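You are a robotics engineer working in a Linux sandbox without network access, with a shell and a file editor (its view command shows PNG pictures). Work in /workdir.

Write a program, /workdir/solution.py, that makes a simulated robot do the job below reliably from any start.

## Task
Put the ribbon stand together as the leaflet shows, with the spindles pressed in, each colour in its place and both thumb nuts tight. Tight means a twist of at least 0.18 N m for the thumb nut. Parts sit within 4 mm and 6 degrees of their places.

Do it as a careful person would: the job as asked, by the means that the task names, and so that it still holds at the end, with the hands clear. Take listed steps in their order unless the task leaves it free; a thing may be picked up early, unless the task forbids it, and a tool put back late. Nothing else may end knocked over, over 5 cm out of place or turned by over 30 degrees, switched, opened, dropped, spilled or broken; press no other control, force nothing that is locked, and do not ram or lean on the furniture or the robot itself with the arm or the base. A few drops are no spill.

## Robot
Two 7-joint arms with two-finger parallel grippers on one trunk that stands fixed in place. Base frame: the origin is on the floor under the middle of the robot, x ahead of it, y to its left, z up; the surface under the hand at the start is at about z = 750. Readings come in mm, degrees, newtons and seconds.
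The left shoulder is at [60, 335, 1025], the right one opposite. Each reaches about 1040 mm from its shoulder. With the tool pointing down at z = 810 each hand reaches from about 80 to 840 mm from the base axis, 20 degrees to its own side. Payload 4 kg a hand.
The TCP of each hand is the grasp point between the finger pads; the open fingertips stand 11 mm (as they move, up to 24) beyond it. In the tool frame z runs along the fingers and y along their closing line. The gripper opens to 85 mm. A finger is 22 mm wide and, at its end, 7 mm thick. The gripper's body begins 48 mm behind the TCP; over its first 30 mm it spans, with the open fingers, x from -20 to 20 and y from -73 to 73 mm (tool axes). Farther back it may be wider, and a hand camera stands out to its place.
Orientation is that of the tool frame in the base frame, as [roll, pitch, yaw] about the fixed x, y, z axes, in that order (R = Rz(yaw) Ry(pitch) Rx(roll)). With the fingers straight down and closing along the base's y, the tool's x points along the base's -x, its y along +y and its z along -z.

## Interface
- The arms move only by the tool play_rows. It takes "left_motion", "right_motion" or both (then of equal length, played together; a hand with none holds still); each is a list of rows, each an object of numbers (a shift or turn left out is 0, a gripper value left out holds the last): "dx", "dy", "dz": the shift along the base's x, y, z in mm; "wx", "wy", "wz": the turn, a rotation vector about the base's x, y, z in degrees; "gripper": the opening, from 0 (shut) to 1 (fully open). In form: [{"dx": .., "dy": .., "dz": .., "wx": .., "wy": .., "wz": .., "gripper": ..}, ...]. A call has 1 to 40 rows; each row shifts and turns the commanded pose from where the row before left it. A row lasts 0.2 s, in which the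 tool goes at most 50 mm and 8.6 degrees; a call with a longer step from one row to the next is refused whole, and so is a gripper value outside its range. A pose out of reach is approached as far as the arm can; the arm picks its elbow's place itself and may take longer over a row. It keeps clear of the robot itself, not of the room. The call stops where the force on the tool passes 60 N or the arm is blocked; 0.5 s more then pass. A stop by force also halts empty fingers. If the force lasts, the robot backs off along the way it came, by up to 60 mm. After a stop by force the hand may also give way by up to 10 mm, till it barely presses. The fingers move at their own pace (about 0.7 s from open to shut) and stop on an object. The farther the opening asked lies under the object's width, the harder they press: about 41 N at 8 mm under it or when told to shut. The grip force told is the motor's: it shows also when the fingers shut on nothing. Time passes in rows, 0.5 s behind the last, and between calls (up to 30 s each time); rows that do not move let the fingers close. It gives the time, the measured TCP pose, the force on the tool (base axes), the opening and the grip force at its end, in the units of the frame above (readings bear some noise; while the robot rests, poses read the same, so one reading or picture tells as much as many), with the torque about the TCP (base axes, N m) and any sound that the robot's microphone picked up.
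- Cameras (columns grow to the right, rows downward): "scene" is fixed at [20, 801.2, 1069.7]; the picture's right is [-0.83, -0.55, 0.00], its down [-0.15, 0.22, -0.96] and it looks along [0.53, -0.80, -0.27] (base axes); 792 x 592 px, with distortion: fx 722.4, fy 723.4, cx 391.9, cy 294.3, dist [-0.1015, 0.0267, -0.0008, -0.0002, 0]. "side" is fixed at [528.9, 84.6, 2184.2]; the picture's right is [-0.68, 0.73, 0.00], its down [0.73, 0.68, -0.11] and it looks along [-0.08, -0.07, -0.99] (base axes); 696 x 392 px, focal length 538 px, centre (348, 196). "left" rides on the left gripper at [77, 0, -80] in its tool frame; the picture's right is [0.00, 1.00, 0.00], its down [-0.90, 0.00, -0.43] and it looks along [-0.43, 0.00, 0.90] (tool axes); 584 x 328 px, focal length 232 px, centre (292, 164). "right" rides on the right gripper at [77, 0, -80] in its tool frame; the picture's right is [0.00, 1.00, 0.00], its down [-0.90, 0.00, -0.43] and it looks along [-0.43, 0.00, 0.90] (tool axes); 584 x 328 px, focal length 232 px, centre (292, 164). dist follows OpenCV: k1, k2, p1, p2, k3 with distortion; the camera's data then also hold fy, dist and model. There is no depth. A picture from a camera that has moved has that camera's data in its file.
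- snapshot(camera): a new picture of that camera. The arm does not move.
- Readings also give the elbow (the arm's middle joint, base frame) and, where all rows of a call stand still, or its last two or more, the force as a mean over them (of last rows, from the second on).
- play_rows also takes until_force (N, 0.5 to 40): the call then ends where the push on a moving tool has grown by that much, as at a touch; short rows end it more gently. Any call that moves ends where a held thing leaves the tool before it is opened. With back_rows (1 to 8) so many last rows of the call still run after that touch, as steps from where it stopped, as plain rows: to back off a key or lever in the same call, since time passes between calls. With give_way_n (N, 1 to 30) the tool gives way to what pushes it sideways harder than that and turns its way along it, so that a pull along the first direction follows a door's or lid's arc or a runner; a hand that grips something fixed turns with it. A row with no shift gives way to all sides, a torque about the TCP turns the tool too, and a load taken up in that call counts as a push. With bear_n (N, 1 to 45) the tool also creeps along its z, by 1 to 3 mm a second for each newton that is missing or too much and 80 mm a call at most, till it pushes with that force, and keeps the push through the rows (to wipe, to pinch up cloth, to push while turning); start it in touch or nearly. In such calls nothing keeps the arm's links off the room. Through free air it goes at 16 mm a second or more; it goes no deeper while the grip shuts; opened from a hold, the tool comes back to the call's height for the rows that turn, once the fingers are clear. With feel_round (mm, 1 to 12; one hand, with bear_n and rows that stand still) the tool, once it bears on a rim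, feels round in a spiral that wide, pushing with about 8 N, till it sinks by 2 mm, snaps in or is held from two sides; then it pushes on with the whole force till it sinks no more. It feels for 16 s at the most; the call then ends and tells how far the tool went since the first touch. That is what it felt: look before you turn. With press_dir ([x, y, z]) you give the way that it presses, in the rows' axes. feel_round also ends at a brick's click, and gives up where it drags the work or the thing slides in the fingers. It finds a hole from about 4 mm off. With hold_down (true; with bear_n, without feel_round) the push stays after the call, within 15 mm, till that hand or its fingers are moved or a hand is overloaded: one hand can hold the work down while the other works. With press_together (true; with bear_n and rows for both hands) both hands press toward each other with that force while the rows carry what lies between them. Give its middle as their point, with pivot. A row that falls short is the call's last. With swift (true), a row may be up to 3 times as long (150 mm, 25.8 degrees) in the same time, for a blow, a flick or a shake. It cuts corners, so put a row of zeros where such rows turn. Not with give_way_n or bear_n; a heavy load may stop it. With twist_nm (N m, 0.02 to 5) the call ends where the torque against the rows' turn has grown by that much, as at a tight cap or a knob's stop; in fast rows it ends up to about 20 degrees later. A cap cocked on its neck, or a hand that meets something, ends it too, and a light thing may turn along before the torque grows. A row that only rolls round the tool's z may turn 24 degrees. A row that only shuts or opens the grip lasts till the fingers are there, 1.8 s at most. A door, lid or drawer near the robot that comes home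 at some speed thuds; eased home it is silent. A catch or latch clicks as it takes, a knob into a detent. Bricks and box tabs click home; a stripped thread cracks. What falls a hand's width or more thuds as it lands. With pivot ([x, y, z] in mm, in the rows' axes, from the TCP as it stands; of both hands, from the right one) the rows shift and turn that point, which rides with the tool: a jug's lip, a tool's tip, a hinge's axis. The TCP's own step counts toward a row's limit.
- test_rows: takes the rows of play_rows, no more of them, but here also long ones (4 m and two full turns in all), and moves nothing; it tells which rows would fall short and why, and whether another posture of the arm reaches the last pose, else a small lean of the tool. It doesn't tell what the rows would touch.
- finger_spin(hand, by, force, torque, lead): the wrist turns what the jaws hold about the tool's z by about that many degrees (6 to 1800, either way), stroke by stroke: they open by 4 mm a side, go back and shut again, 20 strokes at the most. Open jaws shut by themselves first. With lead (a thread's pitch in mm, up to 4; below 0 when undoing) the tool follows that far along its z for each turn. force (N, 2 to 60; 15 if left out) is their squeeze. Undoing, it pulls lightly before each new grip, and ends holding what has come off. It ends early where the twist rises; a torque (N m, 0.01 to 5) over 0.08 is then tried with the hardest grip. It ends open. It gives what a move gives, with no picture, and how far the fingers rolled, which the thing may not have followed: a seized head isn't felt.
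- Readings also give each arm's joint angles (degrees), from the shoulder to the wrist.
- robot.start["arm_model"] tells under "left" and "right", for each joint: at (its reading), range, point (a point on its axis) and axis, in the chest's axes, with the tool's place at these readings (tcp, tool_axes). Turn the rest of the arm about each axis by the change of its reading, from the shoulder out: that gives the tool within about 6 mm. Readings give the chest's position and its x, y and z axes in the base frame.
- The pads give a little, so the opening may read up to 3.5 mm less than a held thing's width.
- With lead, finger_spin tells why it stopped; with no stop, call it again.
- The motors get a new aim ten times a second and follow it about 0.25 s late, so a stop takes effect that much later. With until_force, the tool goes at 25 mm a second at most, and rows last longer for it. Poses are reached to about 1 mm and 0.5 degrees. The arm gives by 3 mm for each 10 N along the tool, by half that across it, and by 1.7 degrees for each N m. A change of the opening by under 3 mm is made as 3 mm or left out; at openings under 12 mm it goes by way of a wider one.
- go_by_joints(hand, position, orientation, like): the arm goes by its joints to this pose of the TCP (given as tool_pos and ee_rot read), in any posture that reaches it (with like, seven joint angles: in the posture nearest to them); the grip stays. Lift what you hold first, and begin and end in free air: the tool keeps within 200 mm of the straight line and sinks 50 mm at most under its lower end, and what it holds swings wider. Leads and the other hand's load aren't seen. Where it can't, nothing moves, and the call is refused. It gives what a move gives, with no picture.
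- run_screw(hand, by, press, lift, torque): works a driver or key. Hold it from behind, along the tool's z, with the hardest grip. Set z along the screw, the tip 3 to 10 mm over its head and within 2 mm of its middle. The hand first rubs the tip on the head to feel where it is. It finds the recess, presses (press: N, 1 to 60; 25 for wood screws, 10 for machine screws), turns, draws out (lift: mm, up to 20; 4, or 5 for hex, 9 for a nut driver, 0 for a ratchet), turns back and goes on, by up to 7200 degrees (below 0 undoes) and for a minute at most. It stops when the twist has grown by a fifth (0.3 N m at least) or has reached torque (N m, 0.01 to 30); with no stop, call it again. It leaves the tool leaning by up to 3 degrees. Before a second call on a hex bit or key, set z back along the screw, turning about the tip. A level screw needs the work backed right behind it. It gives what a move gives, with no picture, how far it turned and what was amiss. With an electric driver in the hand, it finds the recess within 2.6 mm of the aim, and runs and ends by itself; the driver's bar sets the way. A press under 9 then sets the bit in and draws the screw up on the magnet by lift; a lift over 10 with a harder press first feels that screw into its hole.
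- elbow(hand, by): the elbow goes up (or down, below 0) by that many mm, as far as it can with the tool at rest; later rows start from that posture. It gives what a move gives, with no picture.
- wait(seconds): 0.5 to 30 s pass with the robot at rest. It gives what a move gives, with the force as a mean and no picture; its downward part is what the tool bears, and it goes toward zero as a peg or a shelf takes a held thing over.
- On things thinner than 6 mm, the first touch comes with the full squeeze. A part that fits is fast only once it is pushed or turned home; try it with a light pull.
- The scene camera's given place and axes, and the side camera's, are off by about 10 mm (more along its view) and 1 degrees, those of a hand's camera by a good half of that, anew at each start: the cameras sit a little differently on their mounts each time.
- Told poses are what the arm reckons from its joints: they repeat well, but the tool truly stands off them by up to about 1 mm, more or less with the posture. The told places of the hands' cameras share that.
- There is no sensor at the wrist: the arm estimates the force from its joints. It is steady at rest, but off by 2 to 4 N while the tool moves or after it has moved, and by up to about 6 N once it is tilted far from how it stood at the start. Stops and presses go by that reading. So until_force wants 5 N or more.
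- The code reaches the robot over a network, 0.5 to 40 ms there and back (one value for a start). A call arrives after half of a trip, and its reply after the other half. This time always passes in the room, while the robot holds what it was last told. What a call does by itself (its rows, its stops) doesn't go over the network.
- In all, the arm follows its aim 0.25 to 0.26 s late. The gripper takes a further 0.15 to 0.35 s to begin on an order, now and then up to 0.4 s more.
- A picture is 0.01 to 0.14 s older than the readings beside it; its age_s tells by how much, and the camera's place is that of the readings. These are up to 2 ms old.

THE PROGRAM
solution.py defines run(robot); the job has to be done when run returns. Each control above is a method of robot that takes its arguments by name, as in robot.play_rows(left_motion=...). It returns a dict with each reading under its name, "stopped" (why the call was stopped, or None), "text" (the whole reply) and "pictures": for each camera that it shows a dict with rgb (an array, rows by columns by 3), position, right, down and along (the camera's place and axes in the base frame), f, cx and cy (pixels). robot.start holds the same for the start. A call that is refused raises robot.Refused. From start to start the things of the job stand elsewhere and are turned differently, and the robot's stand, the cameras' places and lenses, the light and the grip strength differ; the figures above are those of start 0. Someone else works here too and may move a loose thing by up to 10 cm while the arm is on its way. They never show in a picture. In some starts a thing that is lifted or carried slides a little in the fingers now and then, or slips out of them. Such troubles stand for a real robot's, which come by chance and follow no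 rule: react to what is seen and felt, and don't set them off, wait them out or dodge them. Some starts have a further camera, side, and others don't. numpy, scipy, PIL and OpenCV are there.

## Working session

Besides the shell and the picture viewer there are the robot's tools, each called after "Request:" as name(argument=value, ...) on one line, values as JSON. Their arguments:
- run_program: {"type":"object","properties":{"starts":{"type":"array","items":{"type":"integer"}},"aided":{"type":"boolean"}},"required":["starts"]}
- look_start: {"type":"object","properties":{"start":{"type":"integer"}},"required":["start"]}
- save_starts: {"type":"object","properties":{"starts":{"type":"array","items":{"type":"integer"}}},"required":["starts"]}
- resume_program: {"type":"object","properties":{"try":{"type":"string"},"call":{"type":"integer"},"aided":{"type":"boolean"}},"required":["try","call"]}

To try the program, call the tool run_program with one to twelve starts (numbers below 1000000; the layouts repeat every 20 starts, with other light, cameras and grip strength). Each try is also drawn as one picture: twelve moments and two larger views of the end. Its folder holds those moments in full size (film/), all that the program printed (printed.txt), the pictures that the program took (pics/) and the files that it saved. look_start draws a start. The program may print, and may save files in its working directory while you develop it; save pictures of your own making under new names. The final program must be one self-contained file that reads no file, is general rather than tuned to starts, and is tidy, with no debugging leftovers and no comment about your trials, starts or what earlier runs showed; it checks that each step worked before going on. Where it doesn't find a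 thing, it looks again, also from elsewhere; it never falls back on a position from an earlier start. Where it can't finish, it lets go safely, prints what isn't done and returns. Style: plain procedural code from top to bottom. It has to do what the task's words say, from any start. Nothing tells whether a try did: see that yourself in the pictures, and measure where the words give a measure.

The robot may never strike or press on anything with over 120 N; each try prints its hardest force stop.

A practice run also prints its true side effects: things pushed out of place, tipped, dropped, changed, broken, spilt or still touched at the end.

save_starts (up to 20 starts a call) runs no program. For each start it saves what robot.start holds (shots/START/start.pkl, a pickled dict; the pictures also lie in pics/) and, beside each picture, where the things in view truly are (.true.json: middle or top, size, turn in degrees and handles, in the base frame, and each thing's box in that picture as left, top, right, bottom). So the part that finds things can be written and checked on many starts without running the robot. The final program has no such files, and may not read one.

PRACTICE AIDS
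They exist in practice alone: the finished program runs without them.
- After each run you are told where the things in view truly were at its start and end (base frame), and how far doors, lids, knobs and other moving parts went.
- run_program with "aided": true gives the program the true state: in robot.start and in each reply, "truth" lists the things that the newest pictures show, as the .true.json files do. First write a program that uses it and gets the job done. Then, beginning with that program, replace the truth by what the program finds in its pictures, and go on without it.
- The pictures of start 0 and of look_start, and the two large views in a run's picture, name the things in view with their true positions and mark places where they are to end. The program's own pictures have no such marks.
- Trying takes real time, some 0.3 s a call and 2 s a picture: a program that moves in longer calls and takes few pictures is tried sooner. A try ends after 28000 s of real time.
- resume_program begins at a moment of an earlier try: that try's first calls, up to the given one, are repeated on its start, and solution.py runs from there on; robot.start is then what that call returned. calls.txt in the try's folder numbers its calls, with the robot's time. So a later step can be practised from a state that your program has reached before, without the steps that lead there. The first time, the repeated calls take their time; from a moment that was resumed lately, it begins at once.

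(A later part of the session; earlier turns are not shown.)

```bash
cd /workdir && cat src/d_move.py src/e_plan.py
```

```text
# ---------------------------------------------------------------- moving

SHOULDERS = dict(left=np.array([60., 335., 1025.]), right=np.array([60., -335., 1025.]))
CLEAR, SLIDE_ROOM = TABLE + STUD_TOP + 12, 20


def pose_of(position, axes, near_yaw):
    yaw, roll, pitch = Rotation.from_matrix(axes @ np.diag([1., -1., -1.])).as_euler('ZXY', degrees=True)
    return np.r_[position, near_yaw + wrapped(yaw - near_yaw), -pitch, roll]


def measured(hand):
    axes = Rotation.from_euler('xyz', state['reading'][hand + '_ee_rot'], degrees=True).as_matrix()
    return pose_of(state['reading'][hand + '_tool_pos'], axes, state['aim'][hand][3])


def opening(hand):
    return state['reading'][hand + '_opening']


def azimuth(hand, point):
    return heading(point[:3] - SHOULDERS[hand])


def wrist(hand, pose):
    """Where the wrist is, from the shoulder."""
    return pose[:3] - 309.5 * tool_axes(pose)[:, 2] - SHOULDERS[hand]


def reaches(hand, pose):
    turn = 125 if pose[4] > 12 else 182
    return 270 < np.linalg.norm(wrist(hand, pose)) < 720 and abs(pose[3] - azimuth(hand, pose)) < turn


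def within_reach(hand, pose):
    """The pose, shifted level toward or away from the shoulder as far as the arm needs."""
    x, y, z = wrist(hand, pose)
    distance = np.clip(math.hypot(x, y), 310, math.sqrt(705 ** 2 - z ** 2))
    return pose + np.array([x, y, 0, 0, 0, 0]) * (distance / math.hypot(x, y) - 1)


def raised(pose, by):
    return pose + [0, 0, by, 0, 0, 0]


def at_least(pose, z):
    return raised(pose, max(0, z - pose[2]))


def holds(hand, thing):
    return -5 < opening(hand) - GRIPS[thing['kind']][0] < 3


def play(hand, rows, **options):
    """Plays rows with one hand and keeps track of what it holds and hears. Returns why it was stopped, if it was."""
    for i in range(0, len(rows), 40):
        state['reading'] = state['robot'].play_rows(**{hand + '_motion': rows[i:i + 40]}, **options)
        state['snaps'] += 'snap' in str(state['reading'].get('heard'))
        if state['reading']['stopped']:
            break
    for thing in things.values():
        if thing['state'] == 'held' and thing['hand'] == hand:
            pose, (offset, axes) = measured(hand), thing['grip']
            thing['at'], thing['axes'] = pose[:3] + tool_axes(pose) @ offset, tool_axes(pose) @ axes
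            thing['state'] = 'held' if holds(hand, thing) else 'lost'
    return state['reading']['stopped']


def move(hand, poses, step=40, width=None, rest=1, trim=.4, **options):
    """Moves along straight lines through the poses, resting at each. Returns whether the hand got there.

    The next move makes up for the share trim of what the hand ends off its aim, or for all of it if that is much.
    A hand that is held off its aim by what it grips wants no trim."""
    rows, last = [], state['aim'][hand]
    for pose in poses:
        count = math.ceil(max(np.linalg.norm((pose - last)[:3]) / step, np.linalg.norm((pose - last)[3:]) / 8))
        path = np.linspace(last, pose, count + 1)
        for a, b in zip(path, path[1:]):
            turn = Rotation.from_matrix(tool_axes(b) @ tool_axes(a).T).as_rotvec(degrees=True)
            rows.append(dict(zip(('dx', 'dy', 'dz', 'wx', 'wy', 'wz'), np.r_[(b - a)[:3], turn].tolist())))
        rows, last = rows + [{} for _ in range(rest if count else 0)], pose
    rows = rows or [{}]
    if width is not None:
        rows[0]['gripper'] = min(1, width / 85)
    stopped = play(hand, rows, **options)
    state['aim'][hand] = last
    error = measured(hand) - last
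    arrived = not stopped and np.abs(error).max() < 3.5
    state['aim'][hand] = last + error * (1 if stopped or (trim and not arrived) else trim)
    return arrived


def set_fingers(hand, width):
    play(hand, [{'gripper': min(1, width / 85)}])


def bear(hand, force, turns=(0,) * 10, **options):
    """Presses straight down with a force, and meanwhile makes these small turns about the vertical."""
    play(hand, [{'wz': turn} for turn in turns], bear_n=force, press_dir=[0, 0, -1], **options)
    state['aim'][hand] = measured(hand)


def plain_posture(hand, pose):
    """Goes by the joints to a high pose, so that the elbow ends up on top and no joint is near its end."""
    orientation = Rotation.from_matrix(tool_axes(pose)).as_euler('xyz', degrees=True)
    try:
        state['reading'] = state['robot'].go_by_joints(hand=hand, position=pose[:3].tolist(), orientation=orientation.tolist(),
                                                       like=[0, 25, 0, 75, 0, 70, 0])
    except state['robot'].Refused:
        move(hand, [pose])
        return
    state['aim'][hand] = pose
    state['aim'][hand] = measured(hand)


def clear_height(pose):
    """The height at which a hand that is turned as in this pose clears everything, also if its load slides down."""
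    tool = tool_axes(pose)
    loads = [dict(t, at=tool @ t['grip'][0], axes=tool @ t['grip'][1]) for t in things.values() if t['state'] == 'held']
    return CLEAR - min([-28] + [bottom_and_top(load)[0] - SLIDE_ROOM for load in loads])


def travel(hand, goal, width=None):
    """Goes to a pose at a height that clears everything, after the other hand has made room. Returns whether it got there."""
    if state['working'] not in (None, hand):
        park(state['working'])
    state['working'] = hand
    height = max(clear_height(state['aim'][hand]), clear_height(goal))
    for attempt in range(3):
        if attempt == 2:
            move(hand, [at_least(state['aim'][hand], height + 70)])
            plain_posture(hand, np.r_[SHOULDERS[hand][:2] + [450, 0], height + 70, 0, 0, 0])
        if state['aim'][hand][2] < height - 3 and np.abs(state['aim'][hand] - goal).max() > 8:
            move(hand, [at_least(state['aim'][hand], height)], step=25)
        start, end = state['aim'][hand], at_least(goal, state['aim'][hand][2] if attempt == 1 else height)
        middle = within_reach(hand, (start + end) / 2)
        detour = [middle] if np.linalg.norm(middle - (start + end) / 2) > 25 else []
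        if move(hand, detour + [end, goal], width=width, rest=2):
            return True
    return False


def park(hand):
    """Draws a hand back to its own side."""
    side = 1 if hand == 'left' else -1
    travel(hand, np.array([400, side * 430, CLEAR + 45, side * 45, 0, 0.]))
    state['working'] = None


def look(hand):
    picture = state['robot'].snapshot(camera=hand)['pictures'][hand]
    return make_view(hand, picture, measured(hand), opening(hand))


def viewpoint(hand, point, height, yaw, lean):
    """The pose at this height from which the camera sees the point just ahead of the fingers."""
    pose = np.array([0, 0, height, yaw, lean, 0.])
    offset, axes = state['mount'][hand]
    eye, ray = tool_axes(pose) @ offset, tool_axes(pose) @ axes @ [0, -.14, 1]
    pose[:2] = (point - eye - ray * (point[2] - height - eye[2]) / ray[2])[:2]
    return within_reach(hand, pose)


def look_round(hand, point, angles, height, width=85):
    """Pictures of a point from several sides, given as pairs of yaw and lean."""
    views = []
    for yaw, lean in angles:
        travel(hand, viewpoint(hand, point, height, yaw, lean), width=width)
        views.append(look(hand))
    return views


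# ---------------------------------------------------------------- choosing a grip

# Each kind's width, the height at which it is gripped, how far that lies from the fingertips, and by how much the
# grip may be shifted along its length.
GRIPS = dict(spindle=(12, 79, 12, (0, -15, 15, -30, 27)), guide=(8, 34, 5, (-41, 41)), bar=(28, 9, 5, (0, -55, 55)), nut=(26, 11.3, 6, (0,)),
             **{colour: (56, height - 5, 8, (0,)) for colour, height in SPOOL_HEIGHTS.items()})
# The height on the stand at which each kind's foot first meets what it goes on or into.
ENTRIES = dict(spindle=BASE_TOP, guide=34, bar=STUD_TOP, nut=STUD_TOP, **dict.fromkeys(SPOOL_HEIGHTS, SPINDLE_FOOT + 119))
WIDE_ROOM, NARROW_ROOM = 16, 8
FAIR_COST = 16


@functools.cache
def gripper_points(widths):
    """Points all over the gripper at these openings, in the tool's axes."""
    points = []
    for outline, x0, x1 in gripper_parts(widths[0])[:6] + gripper_parts(widths[1]):
        corners = np.array([(0, y, z) for y, z in outline], float)
        rim = np.vstack([corners, polyline(corners, 7)[:, :3]])
        points += [rim + [x, 0, 0] for x in np.linspace(x0, x1, 2 + (x1 - x0) // 8)]
        points += [rim * scale + corners.mean(0) * (1 - scale) + [x, 0, 0] for x in (x0, x1) for scale in (.7, .4, .1)]
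    return np.vstack(points)


def pillars(thing):
    """What a thing puts in the way from above: for each of its parts the middle of its top, level axes, half sides and rounding."""
    form, at, axes = SHAPES[thing['kind']], thing['at'], thing['axes']
    if is_upright(thing) or is_long(thing):
        return ([(at + axes @ [x, y, top], axes[:2, :2], (hx, hy), 0) for x, y, hx, hy, _, top in form['boxes']]
                + [(at + axes @ [x, y, top], np.eye(2), (0, 0), radius) for x, y, radius, _, top in form['rods']])
    return [(at + axes[:, 2] * z + UP * radius * math.hypot(*axes[:2, 2]), np.eye(2), (0, 0), radius)
            for _, _, radius, foot, top in form['rods'] for z in np.linspace(foot, top, 2 + int(top - foot) // 8)]


def lifts_needed(points, obstacles, margins):
    """How far the points would have to rise to stand above the pillars, made wider by each of the margins."""
    lifts, points = np.zeros(len(margins)), points[points[:, 2].argsort()]
    for top, axes, half, radius in obstacles:
        low = points[:np.searchsorted(points[:, 2], top[2] + 2)]
        distance = np.hypot(*np.maximum(0, np.abs((low - top)[:, :2] @ axes) - half).T) - radius
        if distance.min(initial=1000) < max(margins):
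            lifts = np.maximum(lifts, [top[2] + 2 - low[distance < margin, 2].min(initial=1000) for margin in margins])
    return lifts


def overlap(thing, lean):
    """How far the lowest corner of the fingertips lies below the gripped point."""
    return GRIPS[thing['kind']][2] * math.cos(math.radians(lean)) + 11 * abs(math.sin(math.radians(lean)))


def grip_pose(thing, offset, yaw, lean):
    """The pose in which the hand grips the thing, such that it has this lean once the thing is upright."""
    width, height, inset, _ = GRIPS[thing['kind']]
    height = max(height, 2.5 + overlap(thing, lean))
    if thing['kind'] == 'guide':  # The finger links, 47 mm up, have to pass between two spools.
        offset += 47 * math.tan(math.radians(lean))
    ahead, _, up = thing['axes'][:, 2] @ about_z(yaw)
    point = [0, offset * np.sign(about_z(yaw)[:, 0] @ thing['axes'][:, 1]), height] if is_long(thing) else [0, 0, height + offset]
    pose = np.array([0, 0, 0, yaw, lean - heading((up, ahead)), 0.])
    pose[:3] = thing['at'] + thing['axes'] @ point - tool_axes(pose)[:, 2] * (fingertip(width) - inset)
    return pose


def long_axis(thing):
    return thing['axes'][:, 1 if is_long(thing) else 2]


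def square_yaw(thing, yaw):
    """The yaw nearest to this one at which the fingers close squarely on the thing."""
    if is_upright(thing) and not is_long(thing):
        return yaw
    return yaw + wrapped(2 * (heading(long_axis(thing)) - yaw)) / 2


def grip_options(hand, thing, offset, lean, room, slack=0):
    """The reachable poses in which the hand can hold the thing, each with its cost and how far it has to stay above.

    It may stay above by the slack, or as far as the fingertips still get hold of a tilted thing."""
    width = GRIPS[thing['kind']][0]
    points = gripper_points((width, width + room))
    near = [pillar for other in known_things() + state['cups'] if other['name'] != thing['name'] for pillar in pillars(other)
            if np.linalg.norm((pillar[0] - thing['at'])[:2]) - max(pillar[2]) < 140 + pillar[0][2] - TABLE + 2 * abs(lean)]
    ahead, floor = azimuth(hand, thing['at']), bottom_and_top(thing)[0]
    options = []
    for yaw in sorted({round(square_yaw(thing, ahead + turn), 3) for turn in range(-120, 121, 8)}):
        pose = grip_pose(thing, offset, yaw, lean)
        high = raised(pose, CLEAR - floor)
        if LEAST_LEAN < pose[4] < MOST_LEAN and reaches(hand, pose) and reaches(hand, high):
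            body = points @ tool_axes(pose).T + pose[:3]
            lifts = np.maximum(max(0, floor + .5 - body[:, 2].min()), lifts_needed(body, near, (1.2, 4.5, 9)))
            if lifts[0] <= (slack if is_upright(thing) else overlap(thing, pose[4]) - 3.5):
                strain = max(0, np.linalg.norm(wrist(hand, high)) - 690) / 15 + ((yaw - ahead) / 100) ** 2 + abs(pose[4]) / 12
                crowding = min(3, lifts[1] - lifts[0]) + min(3, lifts[2] - lifts[1]) / 2
                failures = sum(max(0, 1 - np.linalg.norm((p - pose) * [1, 1, .5, 1.5, 1.5, 0]) / 45) for h, p in thing['failures'] if h == hand)
                shortfall = lifts[0] / 10 + 1.5 * max(0, lifts[0] - slack - 8.5)
                options.append((strain + crowding + shortfall + 4 * failures, pose, max(lifts[0], min(slack, lifts[1]))))
    return options


def seated(thing):
    """The thing as it will sit on the stand."""
    stand = things['stand']
    return dict(thing, at=stand['at'] + stand['axes'] @ thing['seat'], axes=stand['axes'])


def seat_options(hand, thing, offset, lean):
    """The poses in which the hand can let go of the thing on its seat, or as little above it as the fingers need."""
    drop = min(55, max(0, ENTRIES[thing['kind']] - thing['seat'][2] - 8)) if thing['kind'] != 'spindle' else 0
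    usable = 0 <= lean <= (MOST_LEAN if thing['kind'] == 'spindle' else 34)
    return grip_options(hand, seated(thing), offset, lean, NARROW_ROOM, drop) if usable else []


def ways_to_take(thing):
    """All ways in which a hand can take the thing, the plainest first."""
    leans, ways = [0, 8, 15, 24, 34], []
    if not is_upright(thing):
        leans = [lean + side * tilt_of(thing) for lean in (-34, -24, -12, 0, 12, 24, 36, 50) for side in (1, -1)]
    for lean, room, offset, hand in itertools.product(leans, (WIDE_ROOM, NARROW_ROOM), GRIPS[thing['kind']][3], HANDS):
        extra = abs(offset) / (50 if is_long(thing) else 15) + 3 * (room == NARROW_ROOM)
        ways += [dict(hand=hand, offset=offset, lean=lean, room=room, take=raised(pose, rise), rise=rise, cost=cost + extra)
                 for cost, pose, rise in grip_options(hand, thing, offset, lean, room)]
    return sorted(ways, key=lambda way: way['cost'])


def choose_grip(thing, ways, goal=None):
    """The best plan to take the thing in one of these ways to a goal on the table, or else to its seat. None if there is none."""
    best, leaves = None, {}
    for way in ways:
        if best and way['cost'] > best['cost']:
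            break
        hand, offset, lean = grip = way['hand'], way['offset'], way['lean']
        if grip not in leaves:
            leaves[grip] = grip_options(hand, goal, offset, lean, WIDE_ROOM) if goal else seat_options(hand, thing, offset, lean)
        for cost, leave, drop in leaves[grip]:
            cost += way['cost'] + abs(way['take'][3] - leave[3]) / 150
            if not best or cost < best['cost']:
                best = dict(way, goal=goal, leave=leave, drop=drop, cost=cost)
    return best


def choose_detour(thing, ways):
    """A plan that lays the thing on a bare place of the table from which it can be brought to its seat, or None."""
    lying = thing['kind'] == 'spindle' and not is_upright(thing)
    places = sorted(bare_places(state['survey']), key=lambda place: np.linalg.norm(place - thing['at']))
    for place, turn in itertools.product(places, (90, -90, 135, -135) if lying else (90,)):
        goal = dict(thing, at=place, axes=about_z(turn) @ tipped(93 * lying), failures=[])
        goal['at'] = place + (place - middle_of(goal)) * [1, 1, 0] + (TABLE - bottom_and_top(goal)[0]) * UP
        plan = choose_grip(thing, ways, goal)
        onward = plan and choose_grip(goal, ways_to_take(goal))
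        if onward and onward['cost'] < FAIR_COST:
            return plan
    return None


def choose_strokes(nut):
    """The hand, the lean and the range of yaws that best turn a nut: upright if an arm reaches it so."""
    for lean in (0, 20, 28, 34):
        ranges = []
        for hand in HANDS:
            yaws = azimuth(hand, nut['at']) + np.arange(-75, 76, 5)
            yaws = [yaw for yaw in yaws if reaches(hand, raised(grip_pose(nut, 0, yaw, lean), 10))]
            if len(yaws) > (20 if lean < 34 else 4):
                ranges.append((np.linalg.norm(wrist(hand, grip_pose(nut, 0, np.mean(yaws), lean))), hand, max(yaws), min(yaws)))
        if ranges:
            return lean, *min(ranges)[1:]
    return None
```

```bash
cd /workdir && cat src/f_job.py
```

```text
# ---------------------------------------------------------------- the job

def list_parts():
    """Enters the stand and, in the leaflet's order, each part with its seat on the stand."""
    seats = [(f'spindle {i + 1}', 'spindle', (SPINDLE_X, y, SPINDLE_FOOT)) for i, y in enumerate(SPINDLE_YS)]
    for level, (stack, y) in itertools.product(range(4), zip(STACKS, SPINDLE_YS)):
        below = sum(SPOOL_HEIGHTS[colour] for colour in stack[:level])
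        seats += [(colour, colour, (SPINDLE_X, y, COLLAR_TOP + below)) for colour in stack[level:level + 1]]
    seats += [('guide', 'guide', (GUIDE_X, 0, BASE_TOP)), ('bar', 'bar', (SPINDLE_X, 0, POST_TOP))]
    seats += [(f'nut {i + 1}', 'nut', (SPINDLE_X, y, STUD_TOP - 4)) for i, y in enumerate(POST_YS)]
    things.clear()
    things['stand'] = dict(name='stand', kind='stand', state='lost')
    for name, kind, seat in seats:
        things[name] = dict(name=name, kind=kind, seat=np.array(seat, float), state='lost', failures=[], turned=0,
                            fast=kind not in ('spindle', 'nut'))
    return list(things.values())[1:]


def take_readings(robot):
    """Notes where the hands and their cameras are at the start."""
    state.update(robot=robot, reading=robot.start, working=None)
    for hand in HANDS:
        arm = robot.start['arm_model'][hand]
        state['aim'][hand] = np.array([0, 0, 0, math.copysign(180, arm['at'][6] * arm['axis'][6][2]), 0, 0])
        pose = state['aim'][hand] = measured(hand)
        picture, tool = robot.start['pictures'][hand], tool_axes(pose)
        axes = Rotation.from_matrix(np.array([picture['right'], picture['down'], picture['along']]).T).as_matrix()
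        state['mount'][hand] = (picture['position'] - pose[:3]) @ tool, tool.T @ axes


def survey():
    """Looks over the table, calibrates both hand cameras on the spools, and finds the stand and the parts."""
    views, spools, regions = {}, {}, {}
    for hand, y in zip(HANDS, (320, -200)):
        plain_posture(hand, np.array([540, y, 1020, 0, 25, 0.]))
        views[hand] = [look(hand)]
        find_spools(views[hand], WORKSPACE, spools)
    places = np.array([spool['at'] for spool in spools.values()]).reshape(-1, 3)
    for hand, side in zip(HANDS, (1, -1)):
        own = places[side * (places[:, 1] - places[:, 1].mean()) > 0] if len(places) > 5 else []
        if not len(own):
            return False
        middle, state['working'] = np.median(own, 0), None
        views[hand] += look_round(hand, middle + [20, 0, 20], [(-65, 25), (0, 0), (65, 25)], 930)
        if calibrate(hand, views[hand]) > .6:
            views[hand] = look_round(hand, middle + [20, 0, 20], [(75, 10), (30, 25), (-30, 0), (-75, 20)], 930)
            if calibrate(hand, views[hand]) > 1:
                return False
        views[hand] += look_round(hand, middle + [120, 0, 40], [(40, 30), (-40, 30)], 945)
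        regions[hand] = (middle[0] - 120, middle[0] + 220, middle[1] - 190, middle[1] + 190)
    park('left')
    state['survey'], spools = views['left'] + views['right'], {}
    for name in ('stand', 'bar'):
        spot(things[name], state['survey'], WORKSPACE)
    for hand in HANDS:
        find_spools(views[hand], regions[hand], spools)
    for colour, found in spools.items():
        note(things[colour], found)
    for kind in ('guide', 'spindle', 'nut'):
        found = sorted((thing for hand in HANDS for thing in find(kind, views[hand], regions[hand])), key=lambda thing: -thing['quality'])
        for thing in (thing for thing in things.values() if thing['kind'] == kind):
            if found:
                note(thing, found[0])
                found = [other for other in found if np.linalg.norm(other['at'] - thing['at']) > 22]
    for thing in things.values():
        if thing['state'] == 'lost':
            search(thing)
    state['cups'] = [dict(thing, kind='cup', name='cup') for thing in known_things() if thing['kind'] == 'spindle']
    return things['stand']['state'] != 'lost'


def nearer_hand(point):
    return min(HANDS, key=lambda hand: np.linalg.norm(point - SHOULDERS[hand]))


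def is_clear(finds):
    best = max(finds, key=weight, default=None)
    return bool(best) and best['quality'] > .53 and best['seen'] > 120


def search(thing):
    """Looks for a thing from four sides: about where it was last, then all over the table till a find is clear.

    Returns whether it is found."""
    kind, finds, others = thing['kind'], [], [other['at'] for other in known_things()]
    x, y, _ = np.median(others, 0) if others else (500, 50, 0)
    places = [middle_of(thing)] if 'at' in thing else []
    places += [np.array([x + dx, y + dy, TRAY]) for dx in (60, -90) for dy in (300, -280, 0)]
    thing['searches'] = thing.get('searches', 0) + 1
    spread = (45, 25, 60)[(thing['searches'] - 1) % 3]
    for place in places:
        hand, place, views = nearer_hand(place), np.r_[place[:2], TRAY + 10], []
        for turn, side in ((-spread, -90), (-spread, 90), (spread, 90), (spread, -90)):
            yaw = azimuth(hand, place) + turn
            views += look_round(hand, place + side * about_z(yaw)[:, 1], [(yaw, 15)], 950)
        region = around(place, 280 if is_long(thing) else 170)
        finds += find_again(thing, views) + find(kind, views, region)
        if not is_clear(finds) and 'at' in thing:
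            finds += find_fallen(kind, views, region)
        if is_clear(finds):
            break
    if finds:
        note(thing, max(finds, key=weight))
    return bool(finds)


def take(thing, plan):
    """Picks a thing up, looking at it twice on the way down. Leaves it held, or else loose or lost."""
    hand, width, (yaw, lean) = plan['hand'], GRIPS[thing['kind']][0], plan['take'][3:5]
    middle, top, guard = middle_of(thing), bottom_and_top(thing)[1], {} if is_upright(thing) else {'until_force': 12}
    if not travel(hand, viewpoint(hand, middle, CLEAR + 35, yaw, np.clip(lean, 0, 34)), width=width + plan['room'] + 20):
        thing['failures'].append((hand, plan['take']))
        return
    views = []
    for near in (False, True):
        views = [look(hand)] + views * (not is_upright(thing))
        if not spot(thing, views, around(middle, 260 if is_long(thing) else 160)):
            thing['failures'].append((hand, plan['take']))
            return
        pose = raised(grip_pose(thing, plan['offset'], square_yaw(thing, yaw), plan['lean']), plan['rise'])
        if np.abs(pose - plan['take']).max() > 6:
            return
        if near:
            move(hand, [at_least(pose, top + 36)], width=width + plan['room'])
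            move(hand, [pose], step=5, until_force=8)
        else:
            move(hand, [at_least(pose, CLEAR + 30)], step=22, width=width + plan['room'])
            move(hand, [at_least(pose, top + 42)], step=22, **guard)
    short = measured(hand)[2] - pose[2]
    if 1.5 < short < 5:
        move(hand, [raised(state['aim'][hand], 1)])
    if short < min(5, overlap(thing, pose[4]) - plan['rise'] - 1.5) and np.abs(measured(hand) - pose)[[0, 1, 3]].max() < 3:
        set_fingers(hand, 0)
        if holds(hand, thing):
            now, axis = measured(hand), long_axis(thing)
            tool = tool_axes(now)
            centred = ((thing['at'] - now[:3]) @ tool) * [1, 0, 1]
            squared = Rotation.align_vectors([axis - tool[:, 1] * (axis @ tool[:, 1])], [axis])[0].as_matrix() @ thing['axes']
            thing.update(state='held', hand=hand, grip=(centred, tool.T @ squared), origin=(dict(thing), pose), shifted=False)
            move(hand, [raised(pose, 22)], step=8)
            return
        set_fingers(hand, width + plan['room'])
    thing['failures'].append((hand, plan['take']))
    move(hand, [at_least(state['aim'][hand], CLEAR + 30)], step=20)


def pose_at(goal, near):
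    """The pose, turned like the given one, in which the held thing is where the goal puts it."""
    (offset, axes), tool = goal['grip'], tool_axes(near)
    tool = Rotation.align_vectors([goal['axes'][:, 2]], [tool @ axes[:, 2]])[0].as_matrix() @ tool
    if is_long(goal):
        tool = about_z(wrapped(2 * (heading(goal['axes'][:, 0]) - heading(tool @ axes[:, 0]))) / 2) @ tool
    return pose_of(goal['at'] - tool @ offset, tool, near[3])


def set_down(thing, goal, near):
    """Lays the held thing down at a goal on the table. Leaves it loose, or else still held or lost."""
    hand, pose = thing['hand'], pose_at(dict(goal, grip=thing['grip']), near)
    if travel(hand, raised(pose, 50)) and thing['state'] == 'held':
        lower(hand, pose, 7)
        set_fingers(hand, GRIPS[thing['kind']][0] + WIDE_ROOM)
        thing.update(at=goal['at'], axes=goal['axes'], state='loose')
        move(hand, [at_least(state['aim'][hand], CLEAR + 30)], step=20)


def toward_hand(guide, pose):
    """A shift of 1 mm along the seated guide, from its middle toward a hand in this pose."""
    along = things['stand']['axes'][:, 1]
    return np.r_[along * np.sign(along @ (pose[:3] - seated(guide)['at'])), 0, 0, 0]


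def line_up(thing, plan, height):
    """Measures the held thing against the stand in one picture and brings it over its seat, its foot at this height.

    The guide is kept 4 mm short of the nearer channel's end. Returns the pose that seats it so, or None on a mishap."""
    hand = plan['hand']
    if thing['state'] != 'held':
        return None
    view = look(hand)
    if thing['kind'] != 'guide' or thing['shifted']:
        spot_in_hand(thing, view)
    if not spot_stand([view]) and plan['lean'] < STEEP_LEAN:
        return None
    pose = pose_at(seated(thing), plan['leave'])
    if thing['kind'] == 'guide':
        pose -= 4 * toward_hand(thing, pose)
    above = raised(pose, height - thing['seat'][2])
    if np.abs(above - state['aim'][hand])[[0, 1, 3]].max() > 15:
        return None
    move(hand, [at_least(above, state['aim'][hand][2]), at_least(above, min(above[2] + 25, state['aim'][hand][2]))], step=20)
    short = lower(hand, above, 9) if thing['state'] == 'held' else 0
    if short > 3 and is_long(thing):
        thing['shifted'] = True
    elif short > 3:  # It touches too early, so it has slid down in the fingers.
        slide = short + height - ENTRIES[thing['kind']]
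        thing.update(grip=(thing['grip'][0] - slide * tool_axes(above)[2], thing['grip'][1]), shifted=True)
    return pose if thing['state'] == 'held' and np.abs(measured(hand) - above).max() < 3 else None


def lower(hand, pose, force):
    """Goes down to a pose, or till something stays in the way. Returns how far above the pose the hand ends."""
    for _ in range(3):
        before = measured(hand)[2]
        if move(hand, [pose], step=5, until_force=force) or abs(measured(hand)[2] - before) < 1.5 or measured(hand)[2] - pose[2] < 2:
            break
        stopped_at = measured(hand)[2]
        move(hand, [raised(state['aim'][hand], 3)])
        move(hand, [at_least(pose, stopped_at - 4)], step=2, until_force=force)
        if measured(hand)[2] > stopped_at - 1.5:
            break
    return measured(hand)[2] - pose[2]


def press(hand):
    """Presses down ever harder till something snaps home. Returns whether it did."""
    snaps, height = state['snaps'], measured(hand)[2]
    for force in (26, 32, 38, 44):
        if state['snaps'] == snaps and measured(hand)[2] > height - 12:
            bear(hand, force)
    return state['snaps'] > snaps


def insert(thing, plan, pose):
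    """Lowers the held thing into its seat, feeling for the hole if it lands beside it. Returns whether it is in."""
    hand, kind, snaps = plan['hand'], thing['kind'], state['snaps']
    depth = ENTRIES[kind] - thing['seat'][2]
    goal = raised(pose, 5.5 if kind == 'guide' else plan['drop'] or -.5)
    entered = pose[2] + depth - min(10, max(2.2, depth * .35))
    lower(hand, goal, 7)
    if measured(hand)[2] > entered and thing['state'] == 'held':
        bear(hand, 20 if kind == 'spindle' else 9, feel_round=3 + (kind == 'spindle') + 3 * (plan['lean'] > STEEP_LEAN))
        if kind != 'spindle' and goal[2] + 2 < measured(hand)[2] < entered:
            lower(hand, np.r_[state['aim'][hand][:2], goal[2], state['aim'][hand][3:]], 7)
    if kind == 'bar':
        entered = pose[2] + 5
        if measured(hand)[2] > entered and thing['state'] == 'held':  # One end is on its stud, the other has to find its own.
            bear(hand, 7, turns=[.3] * 6 + [-.3] * 12 + [.3] * 6)
    is_in = measured(hand)[2] <= entered
    if kind == 'spindle' and thing['state'] == 'held' and (is_in or thing['shifted']):
        thing['fast'] = state['snaps'] > snaps or press(hand)
        is_in = thing['fast'] or not thing['shifted']
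    if thing['state'] != 'held' or not is_in:
        thing['shifted'] = True
        return False
    if kind == 'guide':  # With the nearer end against its channel's end, the other one is over its own channel.
        move(hand, [at_least(state['aim'][hand], goal[2]) + 10 * toward_hand(thing, pose)], step=2, trim=0, until_force=9)
    return True


def place(thing, plan):
    """Carries the held thing to its seat and lets go of it there. Leaves it placed, or else still held or lost."""
    hand, entry = plan['hand'], ENTRIES[thing['kind']]
    options = seat_options(hand, thing, plan['offset'], plan['lean'])
    if not options:
        set_down(thing, *thing['origin'])
        return
    _, plan['leave'], plan['drop'] = min(options, key=lambda option: option[0] + abs(option[1][3] - plan['leave'][3]) / 150)
    pose = None
    if plan['lean'] > STEEP_LEAN:  # Over the seat, the camera will look past most of the stand.
        spot_stand(look_round(hand, things['stand']['at'] + 20 * UP, [(plan['leave'][3], 15)], 990, width=None))
    if thing['state'] == 'held' and travel(hand, raised(pose_at(seated(thing), plan['leave']), CLEAR - TABLE - thing['seat'][2])):
        for height in (entry + 12, entry + 4)[thing['kind'] in SPOOL_HEIGHTS:]:
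            pose = line_up(thing, plan, height)
            if pose is None:
                break
    if pose is not None and insert(thing, plan, pose):
        set_fingers(hand, GRIPS[thing['kind']][0] + NARROW_ROOM)
        thing.update(seated(thing), state='placed')
    else:
        thing['failures'].append((hand, plan['leave']))
    move(hand, [at_least(state['aim'][hand], CLEAR + 30)], step=20)


def fit_near_seat(thing, views):
    """A copy of the thing, moved from its seat onto the edges in the views. A long one may also have an end up."""
    trial = seated(thing)
    across, along, _ = trial['axes'].T
    if is_long(thing):
        fit([trial], views, [np.r_[along, 0, 0, 0] * 1.3, np.r_[UP, 0, 0, 0] * .8, np.r_[0, 0, 0, across] / 130], 14)
    trial['quality'], trial['seen'] = fit([trial], views, flat_moves(trial), 1)
    return trial


def seen_seated(thing, hand):
    """Looks, from more sides if need be, whether a thing sits on its seat. Leaves it placed, or else loose or lost."""
    (yaw, lean), views, trial = state['aim'][hand][3:5], [], None
    for yaw in yaw + np.array([0, 45, 90]) * math.copysign(1, azimuth(hand, thing['at']) - yaw):
        thing.update(seated(thing), state='loose')
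        point, side = thing['at'] + 20 * UP, about_z(yaw)[:, 1]
        if is_long(thing):  # Only a slanting view shows whether an end is up.
            point -= side * (side @ thing['axes'][:, 0]) * (1000 - thing['at'][2]) / 2
        view = look_round(hand, point, [(yaw, min(lean, 34))], CLEAR + 45)
        views += view * spot_stand(view)
        thing.update(seated(thing), state='lost')
        trial = fit_near_seat(thing, views)
        if looks_right(trial, views, expected=True) and np.linalg.norm(trial['at'] - thing['at']) < 4:
            thing['state'] = 'placed'
            return True
    if looks_right(trial, views, expected=True):
        note(thing, trial)
    return False


def note_turn(nut, angle):
    """Notes that a nut was turned down its stud by this angle, as far as the bar lets it."""
    nut['turned'] += angle
    nut['seat'][2] = max(POST_TOP + 12, nut['seat'][2] - angle / 360)
    nut.update(seated(nut))


def felt_twists(nut, hand, stroke):
    """Makes a stroke step by step, and returns the torque against it about the nut's axis at each step."""
    twists = []
    for pose in stroke:
        move(hand, [pose], rest=0, trim=0)
        lever = (pose[:3] - nut['at']) / 1000
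        twists.append((state['reading'][hand + '_torque'] + np.cross(lever, state['reading'][hand + '_ft_force']))[2])
    return twists


def turn_leaning(nut, hand, lean, first, last):
    """Screws a nut down with a leaning hand, stroke by stroke, till it twists back firmly. Returns whether it did."""
    yaws = np.linspace(first, last, math.ceil((first - last) / 7.5) + 1)
    stroke = [grip_pose(nut, 0, yaw, lean) for yaw in yaws]
    free, twists = np.mean(felt_twists(nut, hand, stroke[1:])), []
    for _ in range(int(3800 / (first - last))):
        stroke = [grip_pose(nut, 0, yaw, lean) for yaw in yaws]
        move(hand, stroke[::-1], rest=0)
        set_fingers(hand, 0)
        if not holds(hand, nut):
            break
        if nut['turned'] > 1700:
            twists += felt_twists(nut, hand, stroke[1:])
        else:
            move(hand, stroke[1:], rest=0, trim=0)
        if not holds(hand, nut):
            break
        pull = (measured(hand) - stroke[-1]) * [1, 1, 0, 0, 0, 0]  # The nut pulls the hand toward its true axis.
        things['stand']['at'] = things['stand']['at'] + (pull - np.clip(pull, -1, 1))[:3] / 2
        set_fingers(hand, GRIPS['nut'][0] + 10)
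        note_turn(nut, first - last)
        if nut['turned'] > 2500 and np.mean(twists[-36:]) - free > .17:
            return True
    return False


def spin_upright(nut, hand):
    """Screws a nut down with an upright hand till it has run down its stud and twists back. Returns whether it did."""
    for _ in range(5):
        state['reading'] = state['robot'].finger_spin(hand=hand, by=900, torque=.25, lead=1, force=25)
        state['aim'][hand][3] = azimuth(hand, nut['at'])
        state['aim'][hand] = measured(hand)
        note_turn(nut, abs(state['reading']['fingers rolled']))
        if state['reading']['stopped']:
            break
    return 'twist' in str(state['reading']['stopped']) and nut['turned'] > 1700


def reach_for(thing, hand, yaw, lean):
    """Brings the open fingers round a thing that sits on the stand. Returns whether they got there."""
    travel(hand, at_least(raised(grip_pose(thing, 0, yaw, lean), 35), CLEAR + 28), width=GRIPS[thing['kind']][0] + WIDE_ROOM)
    if not spot_stand([look(hand)]):
        return False
    pose = grip_pose(thing, 0, yaw, lean)
    move(hand, [at_least(pose, bottom_and_top(thing)[1] + 28)])
    return lower(hand, pose, 8) < 3


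def make_fast(thing):
    """Screws a nut that sits on its stud down tight, or presses a spindle home in its hole. Returns whether it is fast."""
    if thing['kind'] == 'nut':
        ways = choose_strokes(thing)
        if not ways:
            return False
        lean, hand, first, last = ways
        fast = reach_for(thing, hand, first if lean else (first + last) / 2, lean)
        fast = fast and (turn_leaning(thing, hand, lean, first, last) if lean else spin_upright(thing, hand))
    else:
        ways = [(cost, hand, pose[3], lean) for hand in HANDS for lean in (0, 12, 24) for cost, pose, _ in seat_options(hand, thing, 0, lean)]
        if not ways:
            return False
        _, hand, yaw, lean = min(ways)
        fast = reach_for(thing, hand, yaw, lean)
        if fast:  # One that snapped home as it fell in makes no second sound, but bears the whole force.
            height = measured(hand)[2]
            set_fingers(hand, 0)
            fast = holds(hand, thing) and (press(hand) or measured(hand)[2] > height - 5)
    set_fingers(hand, GRIPS[thing['kind']][0] + WIDE_ROOM)
    move(hand, [at_least(state['aim'][hand], CLEAR + 40)], step=20)
    return fast


def move_aside(thing):
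    """Lays a loose thing on a bare place of the table, if there is a way. Returns whether there was one."""
    plan = choose_detour(thing, ways_to_take(thing))
    if plan:
        take(thing, plan)
        if thing['state'] == 'held':
            set_down(thing, plan['goal'], plan['leave'])
    return bool(plan)


def make_room(thing):
    """Deals with the nearest part that may be in the way of a thing: an alike one goes first, a spool is moved aside."""
    for other in sorted(known_things(), key=lambda other: np.linalg.norm((middle_of(other) - middle_of(thing))[:2])):
        if other is thing or other['state'] != 'loose' or np.linalg.norm((middle_of(other) - middle_of(thing))[:2]) > 140:
            continue
        if other['kind'] == thing['kind'] and ways_to_take(other):
            for key in ('at', 'axes', 'failures'):
                thing[key], other[key] = other[key], thing[key]
            return True
        if other['kind'] in SPOOL_HEIGHTS and move_aside(other):
            return True
    return False


def fit_part(thing):
    """Brings one part from wherever it is to its seat. Returns whether it is there."""
    plan = None
    for _ in range(16):
        if thing['state'] == 'lost':
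            if not search(thing):
                return False
        elif thing['state'] == 'loose':
            plan = choose_grip(thing, ways_to_take(thing))
            if (not plan or plan['cost'] > FAIR_COST) and move_aside(thing):
                plan = None
            elif plan:
                take(thing, plan)
            elif not make_room(thing):
                thing['state'] = 'lost'
        if thing['state'] == 'held' and plan:
            place(thing, plan)
        elif any(other['state'] == 'held' for other in things.values()):
            return False
        off_seat = np.linalg.norm((thing['at'] - seated(thing)['at'])[:2])
        if thing['state'] != 'held' and off_seat < (5 if thing['state'] == 'loose' else 15) and seen_seated(thing, state['working']):
            return True
    return False


def let_go():
    """Sets down what is still held where it was taken, and draws the working hand back."""
    for thing in things.values():
        if thing['state'] == 'held':
            set_down(thing, *thing['origin'])
    if state['working']:
        park(state['working'])


def run(robot):
    parts = list_parts()
    take_readings(robot)
    try:
        for part in parts if survey() else []:
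            if not fit_part(part):
                break
            part['fast'] = part['fast'] or make_fast(part) or make_fast(part)
    except robot.Refused as refusal:
        print('The robot refused a move:', refusal)
    let_go()
    undone = [part['name'] + (' (not fast)' if part['state'] == 'placed' else '') for part in parts
              if part['state'] != 'placed' or not part['fast']]
    print('Not done: ' + ', '.join(undone) if undone else 'The ribbon stand is put together.')
```

```bash
cd /workdir && cat src/z_dev.py exp_mishap.py ed.py off.py searches.py t93.py lg.sh ov.sh sec.sh
```

```text
# ---- development logging (not part of the final program)
import pickle as _pickle, time as _time, traceback as _tb, copy as _copy
np.set_printoptions(precision=1, suppress=True, linewidth=200)
_L, _S = [], []
def _log(*a):
    _L.append(f"{state['reading']['clock']:7.1f} " + ' '.join(map(str, a)))
def _wrap(name, before=None, after=None):
    f = globals()[name]
    def g(*a, **k):
        if before: before(*a, **k)
        r = f(*a, **k)
        if after: after(r, *a, **k)
        return r
    globals()[name] = g
def _extra():
    r = state['reading']
    return ' '.join(l for l in r['text'].split('\n') if not l.startswith(('clock', 'left_', 'right_', 'chest', 'left joints', 'right joints')))[:200]
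def _moved(r, hand, poses, **k):
    rd = state['reading']
    _log('  move', hand[0], poses[-1], 'err', measured(hand) - poses[-1], 'F', rd[hand + '_ft_force'], 'o', opening(hand), 'el', np.round(rd[hand + '_joint angles']).astype(int), k.get('until_force', ''), _extra())
_wrap('move', after=_moved)
_wrap('plain_posture', after=lambda r, h, p: _moved(r, h, [p]))
_wrap('set_fingers', after=lambda r, h, w: _log('  fingers', h[0], w, '->', opening(h), 'Tz', state['reading'][h + '_torque'][2], _extra()))
_wrap('bear', after=lambda r, h, f, **k: _log('  bear', h[0], f, k, r, measured(h), _extra()))
def _truth(thing):
    key = {'stand': 'base', 'bar': 'top bar'}.get(thing['kind'], thing['kind'])
    ts = [t for t in state.get('truth') or [] if key in t['name']]
    if not ts or 'at' not in thing: return ''
    h = {'stand': 137, 'spindle': 119, 'bar': 12, 'guide': 40}.get(thing['kind']) or SPOOL_HEIGHTS.get(thing['kind'], 14)
    c = thing['at'] + thing['axes'][:, 2] * h / 2
    t = min(ts, key=lambda t: np.linalg.norm(c - t['centre']))
    return f"vs truth {c - t['centre']} tilt {t.get('tilt')}"
def _look(hand):
    r = state['robot'].snapshot(camera=hand)
    p = r['pictures'][hand]
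    state['truth'] = r.get('truth')
    _S.append(dict(p, cam=hand, truth=r.get('truth'), pose=measured(hand), opening=opening(hand), things=_copy.deepcopy(things), mount=dict(state['mount']), clock=state['reading']['clock'], tag=_tb.extract_stack()[-2].name))
    _log('  look', len(_S) - 1, hand[0], _S[-1]['tag'])
    return make_view(hand, p, measured(hand), opening(hand))
look = _look
_Q = [None]
_wrap('fit', after=lambda r, *a: _Q.__setitem__(0, f'q{r[0]:.2f} n{r[1]}'))
def _tilt(t): return round(math.degrees(math.acos(min(1, t['axes'][2, 2]))), 1)
_wrap('spot', after=lambda r, t, *a: _log(' spot', t['name'], r, t.get('at'), f"q{t.get('quality', 0):.2f}", _Q[0], _truth(t)))
_wrap('spot_stand', after=lambda r, v: _log(' stand', r, things['stand']['at'], round(heading(things['stand']['axes'][:, 0]), 2), _Q[0], _truth(things['stand'])))
_G = [None]
_wrap('spot_in_hand', before=lambda t, v: _G.__setitem__(0, t['at']), after=lambda r, t, v: _log(' inhand', t['name'], r, 'shift', (t['at'] - _G[0]) @ tool_axes(v['pose']), 'tilt', _tilt(t), _Q[0], _truth(t)))
_wrap('calibrate', after=lambda r, h, v: _log(' calibrate', h, round(r, 2), state['mount'][h][0]))
_wrap('choose_grip', after=lambda r, t, *a: _log('PLAN', t['name'], r and dict(r, goal=r['goal'] and r['goal']['at'])))
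_wrap('survey', after=lambda r: _log('SURVEY', r, [(t['name'], t['at'].round(), round(t['quality'], 2)) for t in things.values() if 'at' in t]))
_wrap('search', before=lambda t: _log('SEARCH', t['name']))
_wrap('take', after=lambda r, t, p: _log('TAKE', t['name'], t['state']))
_wrap('place', after=lambda r, t, p: _log('PLACE', t['name'], t['state'], t.get('fast', '')))
_wrap('seen_seated', after=lambda r, t, h: _log('SEATED', t['name'], r, t['state'], _Q[0], _truth(t)))
_wrap('spin_upright', after=lambda r, t, h: _log(' spin', r, measured(h), _extra()))
_wrap('felt_twists', after=lambda r, n, h, s: _log(' TWISTS', np.round(np.array(r) * 100).astype(int), round(np.mean(r), 3), opening(h)))
_wrap('make_fast', after=lambda r, t: _log('FAST', t['name'], r))
_wrap('set_down', after=lambda r, t, *a: _log('SETDOWN', t['name'], t['state']))
_wrap('make_room', after=lambda r, t: _log('ROOM', t['name'], r))
_wrap('find_fallen', after=lambda r, k, *a: _log(' fallen', k, [(t['at'].round(), round(tilt_of(t)), round(t['quality'], 2), t['seen'], _truth(t)) for t in r[:2]]))
_run = run
def run(robot):
    try:
        _run(robot)
    except BaseException:
        _L.append(_tb.format_exc()); print(_tb.format_exc()[-600:])
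    open('log.txt', 'w').write('\n'.join(_L) + '\n')
    _pickle.dump(_S, open('shots.pkl', 'wb'))
    print('clock', state['reading']['clock'], 'pictures', len(_S))

# ---- experiment: let things fall or sit lower in the fingers, and go on as usual
_place = place
_todo = {}
def place(thing, plan):
    what = _todo.pop(thing['name'], None)
    hand, rng = plan['hand'], _todo['rng']
    if what == 'slide':
        s = rng.uniform(4, 22)
        set_down(thing, *thing['origin'])
        plan = dict(plan, offset=s, take=raised(plan['take'], s))
        take(thing, plan)
        if thing['state'] != 'held': return
        plan['offset'] = 0
        thing['grip'] = thing['grip'][0] + s * tool_axes(state['aim'][hand])[2], thing['grip'][1]
        _log('SLIDE', thing['name'], s)
    elif what:
        a = state['aim'][hand]
        goal = raised(pose_at(seated(thing), plan['leave']), CLEAR - TABLE - thing['seat'][2])
        if what == 'carry':
            top = np.r_[a[:2], goal[2], a[3:]]
            move(hand, [top, top + (goal - top) * rng.uniform(.1, .95)])
        else:
            travel(hand, goal)
            move(hand, [raised(goal, -rng.uniform(0, 1) * (CLEAR - TABLE - ENTRIES[thing['kind']] - 12))], step=20)
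        thing['state'] = 'lost'
        set_fingers(hand, GRIPS[thing['kind']][0] + 8)
        _log('DROP', thing['name'], what, thing['at'])
        move(hand, [at_least(state['aim'][hand], CLEAR + 30)], step=20)
        return
    _place(thing, plan)
def _run(robot):
    parts = list_parts(); take_readings(robot)
    rng = _todo['rng'] = np.random.default_rng(int(abs(robot.start['left_tool_pos'][0]) * 1000))
    _todo.update(zip(['spindle 1', 'spindle 2', 'spindle 3'], rng.permutation(['carry', 'carry', rng.choice(['slide', 'down'])])))
    _todo['white'] = 'carry'
    survey()
    for part in parts[:4]:
        if not fit_part(part): break
        part['fast'] = part['fast'] or make_fast(part) or make_fast(part)
    let_go()
    print([(p['name'], p['state'], bool(p['fast'])) for p in parts[:4]])
def sub(path, old, new):
    path='/workdir/src/'+path; s=open(path).read(); assert s.count(old)==1,(path,old[:60],s.count(old)); open(path,'w').write(s.replace(old,new))
def between(path, a, b, new):
    path='/workdir/src/'+path; s=open(path).read(); i=s.index(a); j=s.index(b,i) if b else len(s); open(path,'w').write(s[:i]+new+s[j:])
import pickle,glob,time,numpy as np,cv2
from core import *
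import core
from mont import mont
np.set_printoptions(precision=2,suppress=True,linewidth=170)
a=np.arcsin(.43); M0=np.array([[0,1,0],[-np.cos(a),0,-np.sin(a)],[-np.sin(a),0,np.cos(a)]]).T
def load(d):
    s=pickle.load(open(d+'/shots.pkl','rb'))
    for h in HANDS: state['mount'][h]=(np.array([77,0,-80.]),M0)
    things.clear()
    return s
def V(p): return make_view(p['cam'],p,p['pose'],p['opening'])
def truth(s):
    T={}
    for p in s:
        for t in p['truth'] or []: T[t['name'],tuple(t['centre'])]=t
    return list(T.values())
def draw(v,group,scale=2,blockers=None):
    im=cv2.resize(v['rgb'].clip(0,255).astype(np.uint8),None,fx=scale,fy=scale,interpolation=cv2.INTER_CUBIC)
    cs,_=cv2.findContours((cv2.resize(v['free'],None,fx=scale,fy=scale)>.5).astype(np.uint8),cv2.RETR_LIST,cv2.CHAIN_APPROX_SIMPLE); cv2.drawContours(im,cs,-1,(255,0,255),1)
    for t in group:
        P,_=contour(t,v['eye']); k=visible(P,v,known_things(group))
        for q in project(v,P[k]): cv2.circle(im,tuple((((q+.5)*scale-.5)*16).round().astype(int)),12,(0,255,255),-1,cv2.LINE_AA,4)
    return im
def restore(p):
    import copy
    things.clear(); things.update(copy.deepcopy(p['things'])); state['mount'].update(p['mount'])
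    return V(p)
def crop(v,group,point,half=45,scale=6,gamma=1,raw=None):
    c=project(v,point).round().astype(int)
    src=v['rgb'] if raw is None else raw.astype(np.float32)
    im=cv2.getRectSubPix((255*(src/255).clip(0,1)**gamma).astype(np.uint8),(2*half+1,2*half+1),tuple(map(float,c)))
    im=cv2.resize(im,None,fx=scale,fy=scale,interpolation=cv2.INTER_CUBIC)
    for t in group:
        P,_=contour(t,v['eye']); k=visible(P,v,known_things(group))
        for q in project(v,P[k])-c+half: cv2.circle(im,tuple((((q+.5)*scale-.5)*16).round().astype(int)),20,(255,0,0),-1,cv2.LINE_AA,4)
    return im
from off import *
import re
def searches(runs):
    for d in runs:
        s=load(d); lines=open(d+'/log.txt').read().split('\n')
        for i,l in enumerate(lines):
            if ' SEARCH ' in l:
                name=l.split('SEARCH ')[1]; ks=[]
                for m in lines[i+1:]:
                    if ' look ' in m: ks.append(int(m.split()[2]))
                    if re.match(r'\s*[\d.]+ [A-Z]{4}',m): break
                for k in range(0,len(ks)-3,4):
                    P=[s[j] for j in ks[k:k+4]]; key=name.split()[0]
                    T=list({tuple(t['centre']):t for p in P for t in p['truth'] or [] if key in t['name']}.values())
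                    yield d[-2:]+'#%d'%ks[k],name,P,T,k
def centre(P):
    vs=[V(p) for p in P]
    return np.mean([unproject(v,v['centre']+[0,-.14*v['f']],TRAY+10) for v in vs],0)
from searches import *
import sys, pickle
out=[]
for d in sys.argv[2:]:
    s=load(d); n0=next(i for i,p in enumerate(s) if p['tag']=='take'); cnt=0
    for tag,name,P,T,k in searches([d]):
        if 'spindle' not in name: continue
        cnt+=1
        if cnt>9: break
        restore(P[0]); things[name]['state']='lost'; vs=[V(p) for p in P]; c=centre(P); reg=around(c,170)
        sv=[V(p) for p in s[:n0]]
        known=[middle_of(t) for t in known_things()]
        T=[t for t in T if min(np.linalg.norm(m-t['centre']) for m in known)>12]
        found=sorted(lying_spindles(vs,reg),key=weight,reverse=True)
        LEAST_QUALITY['spindle']=.3; found=likeliest(found,vs); LEAST_QUALITY['spindle']=.45
        u=[]
        for x in found:
            if all(np.linalg.norm(middle_of(x)-middle_of(y))>20 for y in u): u.append(x)
        for x in u[:5]:
            x['before']=fit([dict(x)],sv,SLIDES[:2],0)
            x['err']=min([np.linalg.norm(middle_of(x)-t['centre']) for t in T],default=999)
            x['tag']=d+tag; x['P']=[next(i for i,p in enumerate(s) if p['clock']==q['clock']) for q in P]; x['name']=name
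        out.append((d,tag,name,c,T,u[:5]))
        print(d[5:],tag,c.round()[:2],[(t['centre'],t['tilt']) for t in T],' | '.join(f"q{x['quality']:.2f} n{x['seen']} b{x['before'][0]:.2f}/{x['before'][1]} e{x['err']:.0f}" for x in u[:3]),flush=True)
pickle.dump(out,open(sys.argv[1],'wb'))
#!/bin/bash
# compact view of a log: lg.sh dir from to
sed -n "${2:-1},${3:-9999}p" $1/log.txt | sed -E 's/ el \[[^]]*\]//; s/stopped in row [0-9]+ \((left|right) hand\): /STOP /; s/the force on the tool changed.*/force/; s/array|np.float64//g; s/ +/ /g; s/\[ /[/g; s/\. / /g' | cut -c1-${W:-190}
#!/bin/bash
# overview of a log: only the capital lines and fallen finds
grep -nE "^ *[0-9.]+ ([A-Z]{3,}| fallen)|Traceback|Error" runs/$1/log.txt | grep -v SURVEY | sed -E "s/array|np.float64//g; s/'//g; s/ +/ /g; s/\[ /[/g; s/\. / /g; s/\.,/,/g; s/([0-9]\.[0-9])[0-9]+/\1/g; s/offset/off/; s/take: \(\[[^,]*,[^,]*,[^,]*, ([^,]*),([^,]*),[^)]*\)/take \1\2/; s/leave: \(\[[^,]*,[^,]*,[^,]*, ([^,]*),([^,]*),[^)]*\)/leave \1\2/; s/goal: None, //; s/(room|drop): [^,]*, //g" | cut -c1-${W:-170} | sed -n "${2:-1},${3:-999}p"
#!/bin/bash
# sec.sh run 'from pattern' lines
n=$(grep -n "$2" runs/$1/log.txt | head -1 | cut -d: -f1); ./lg.sh runs/$1 $((n+${4:-0})) $((n+$3))
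```

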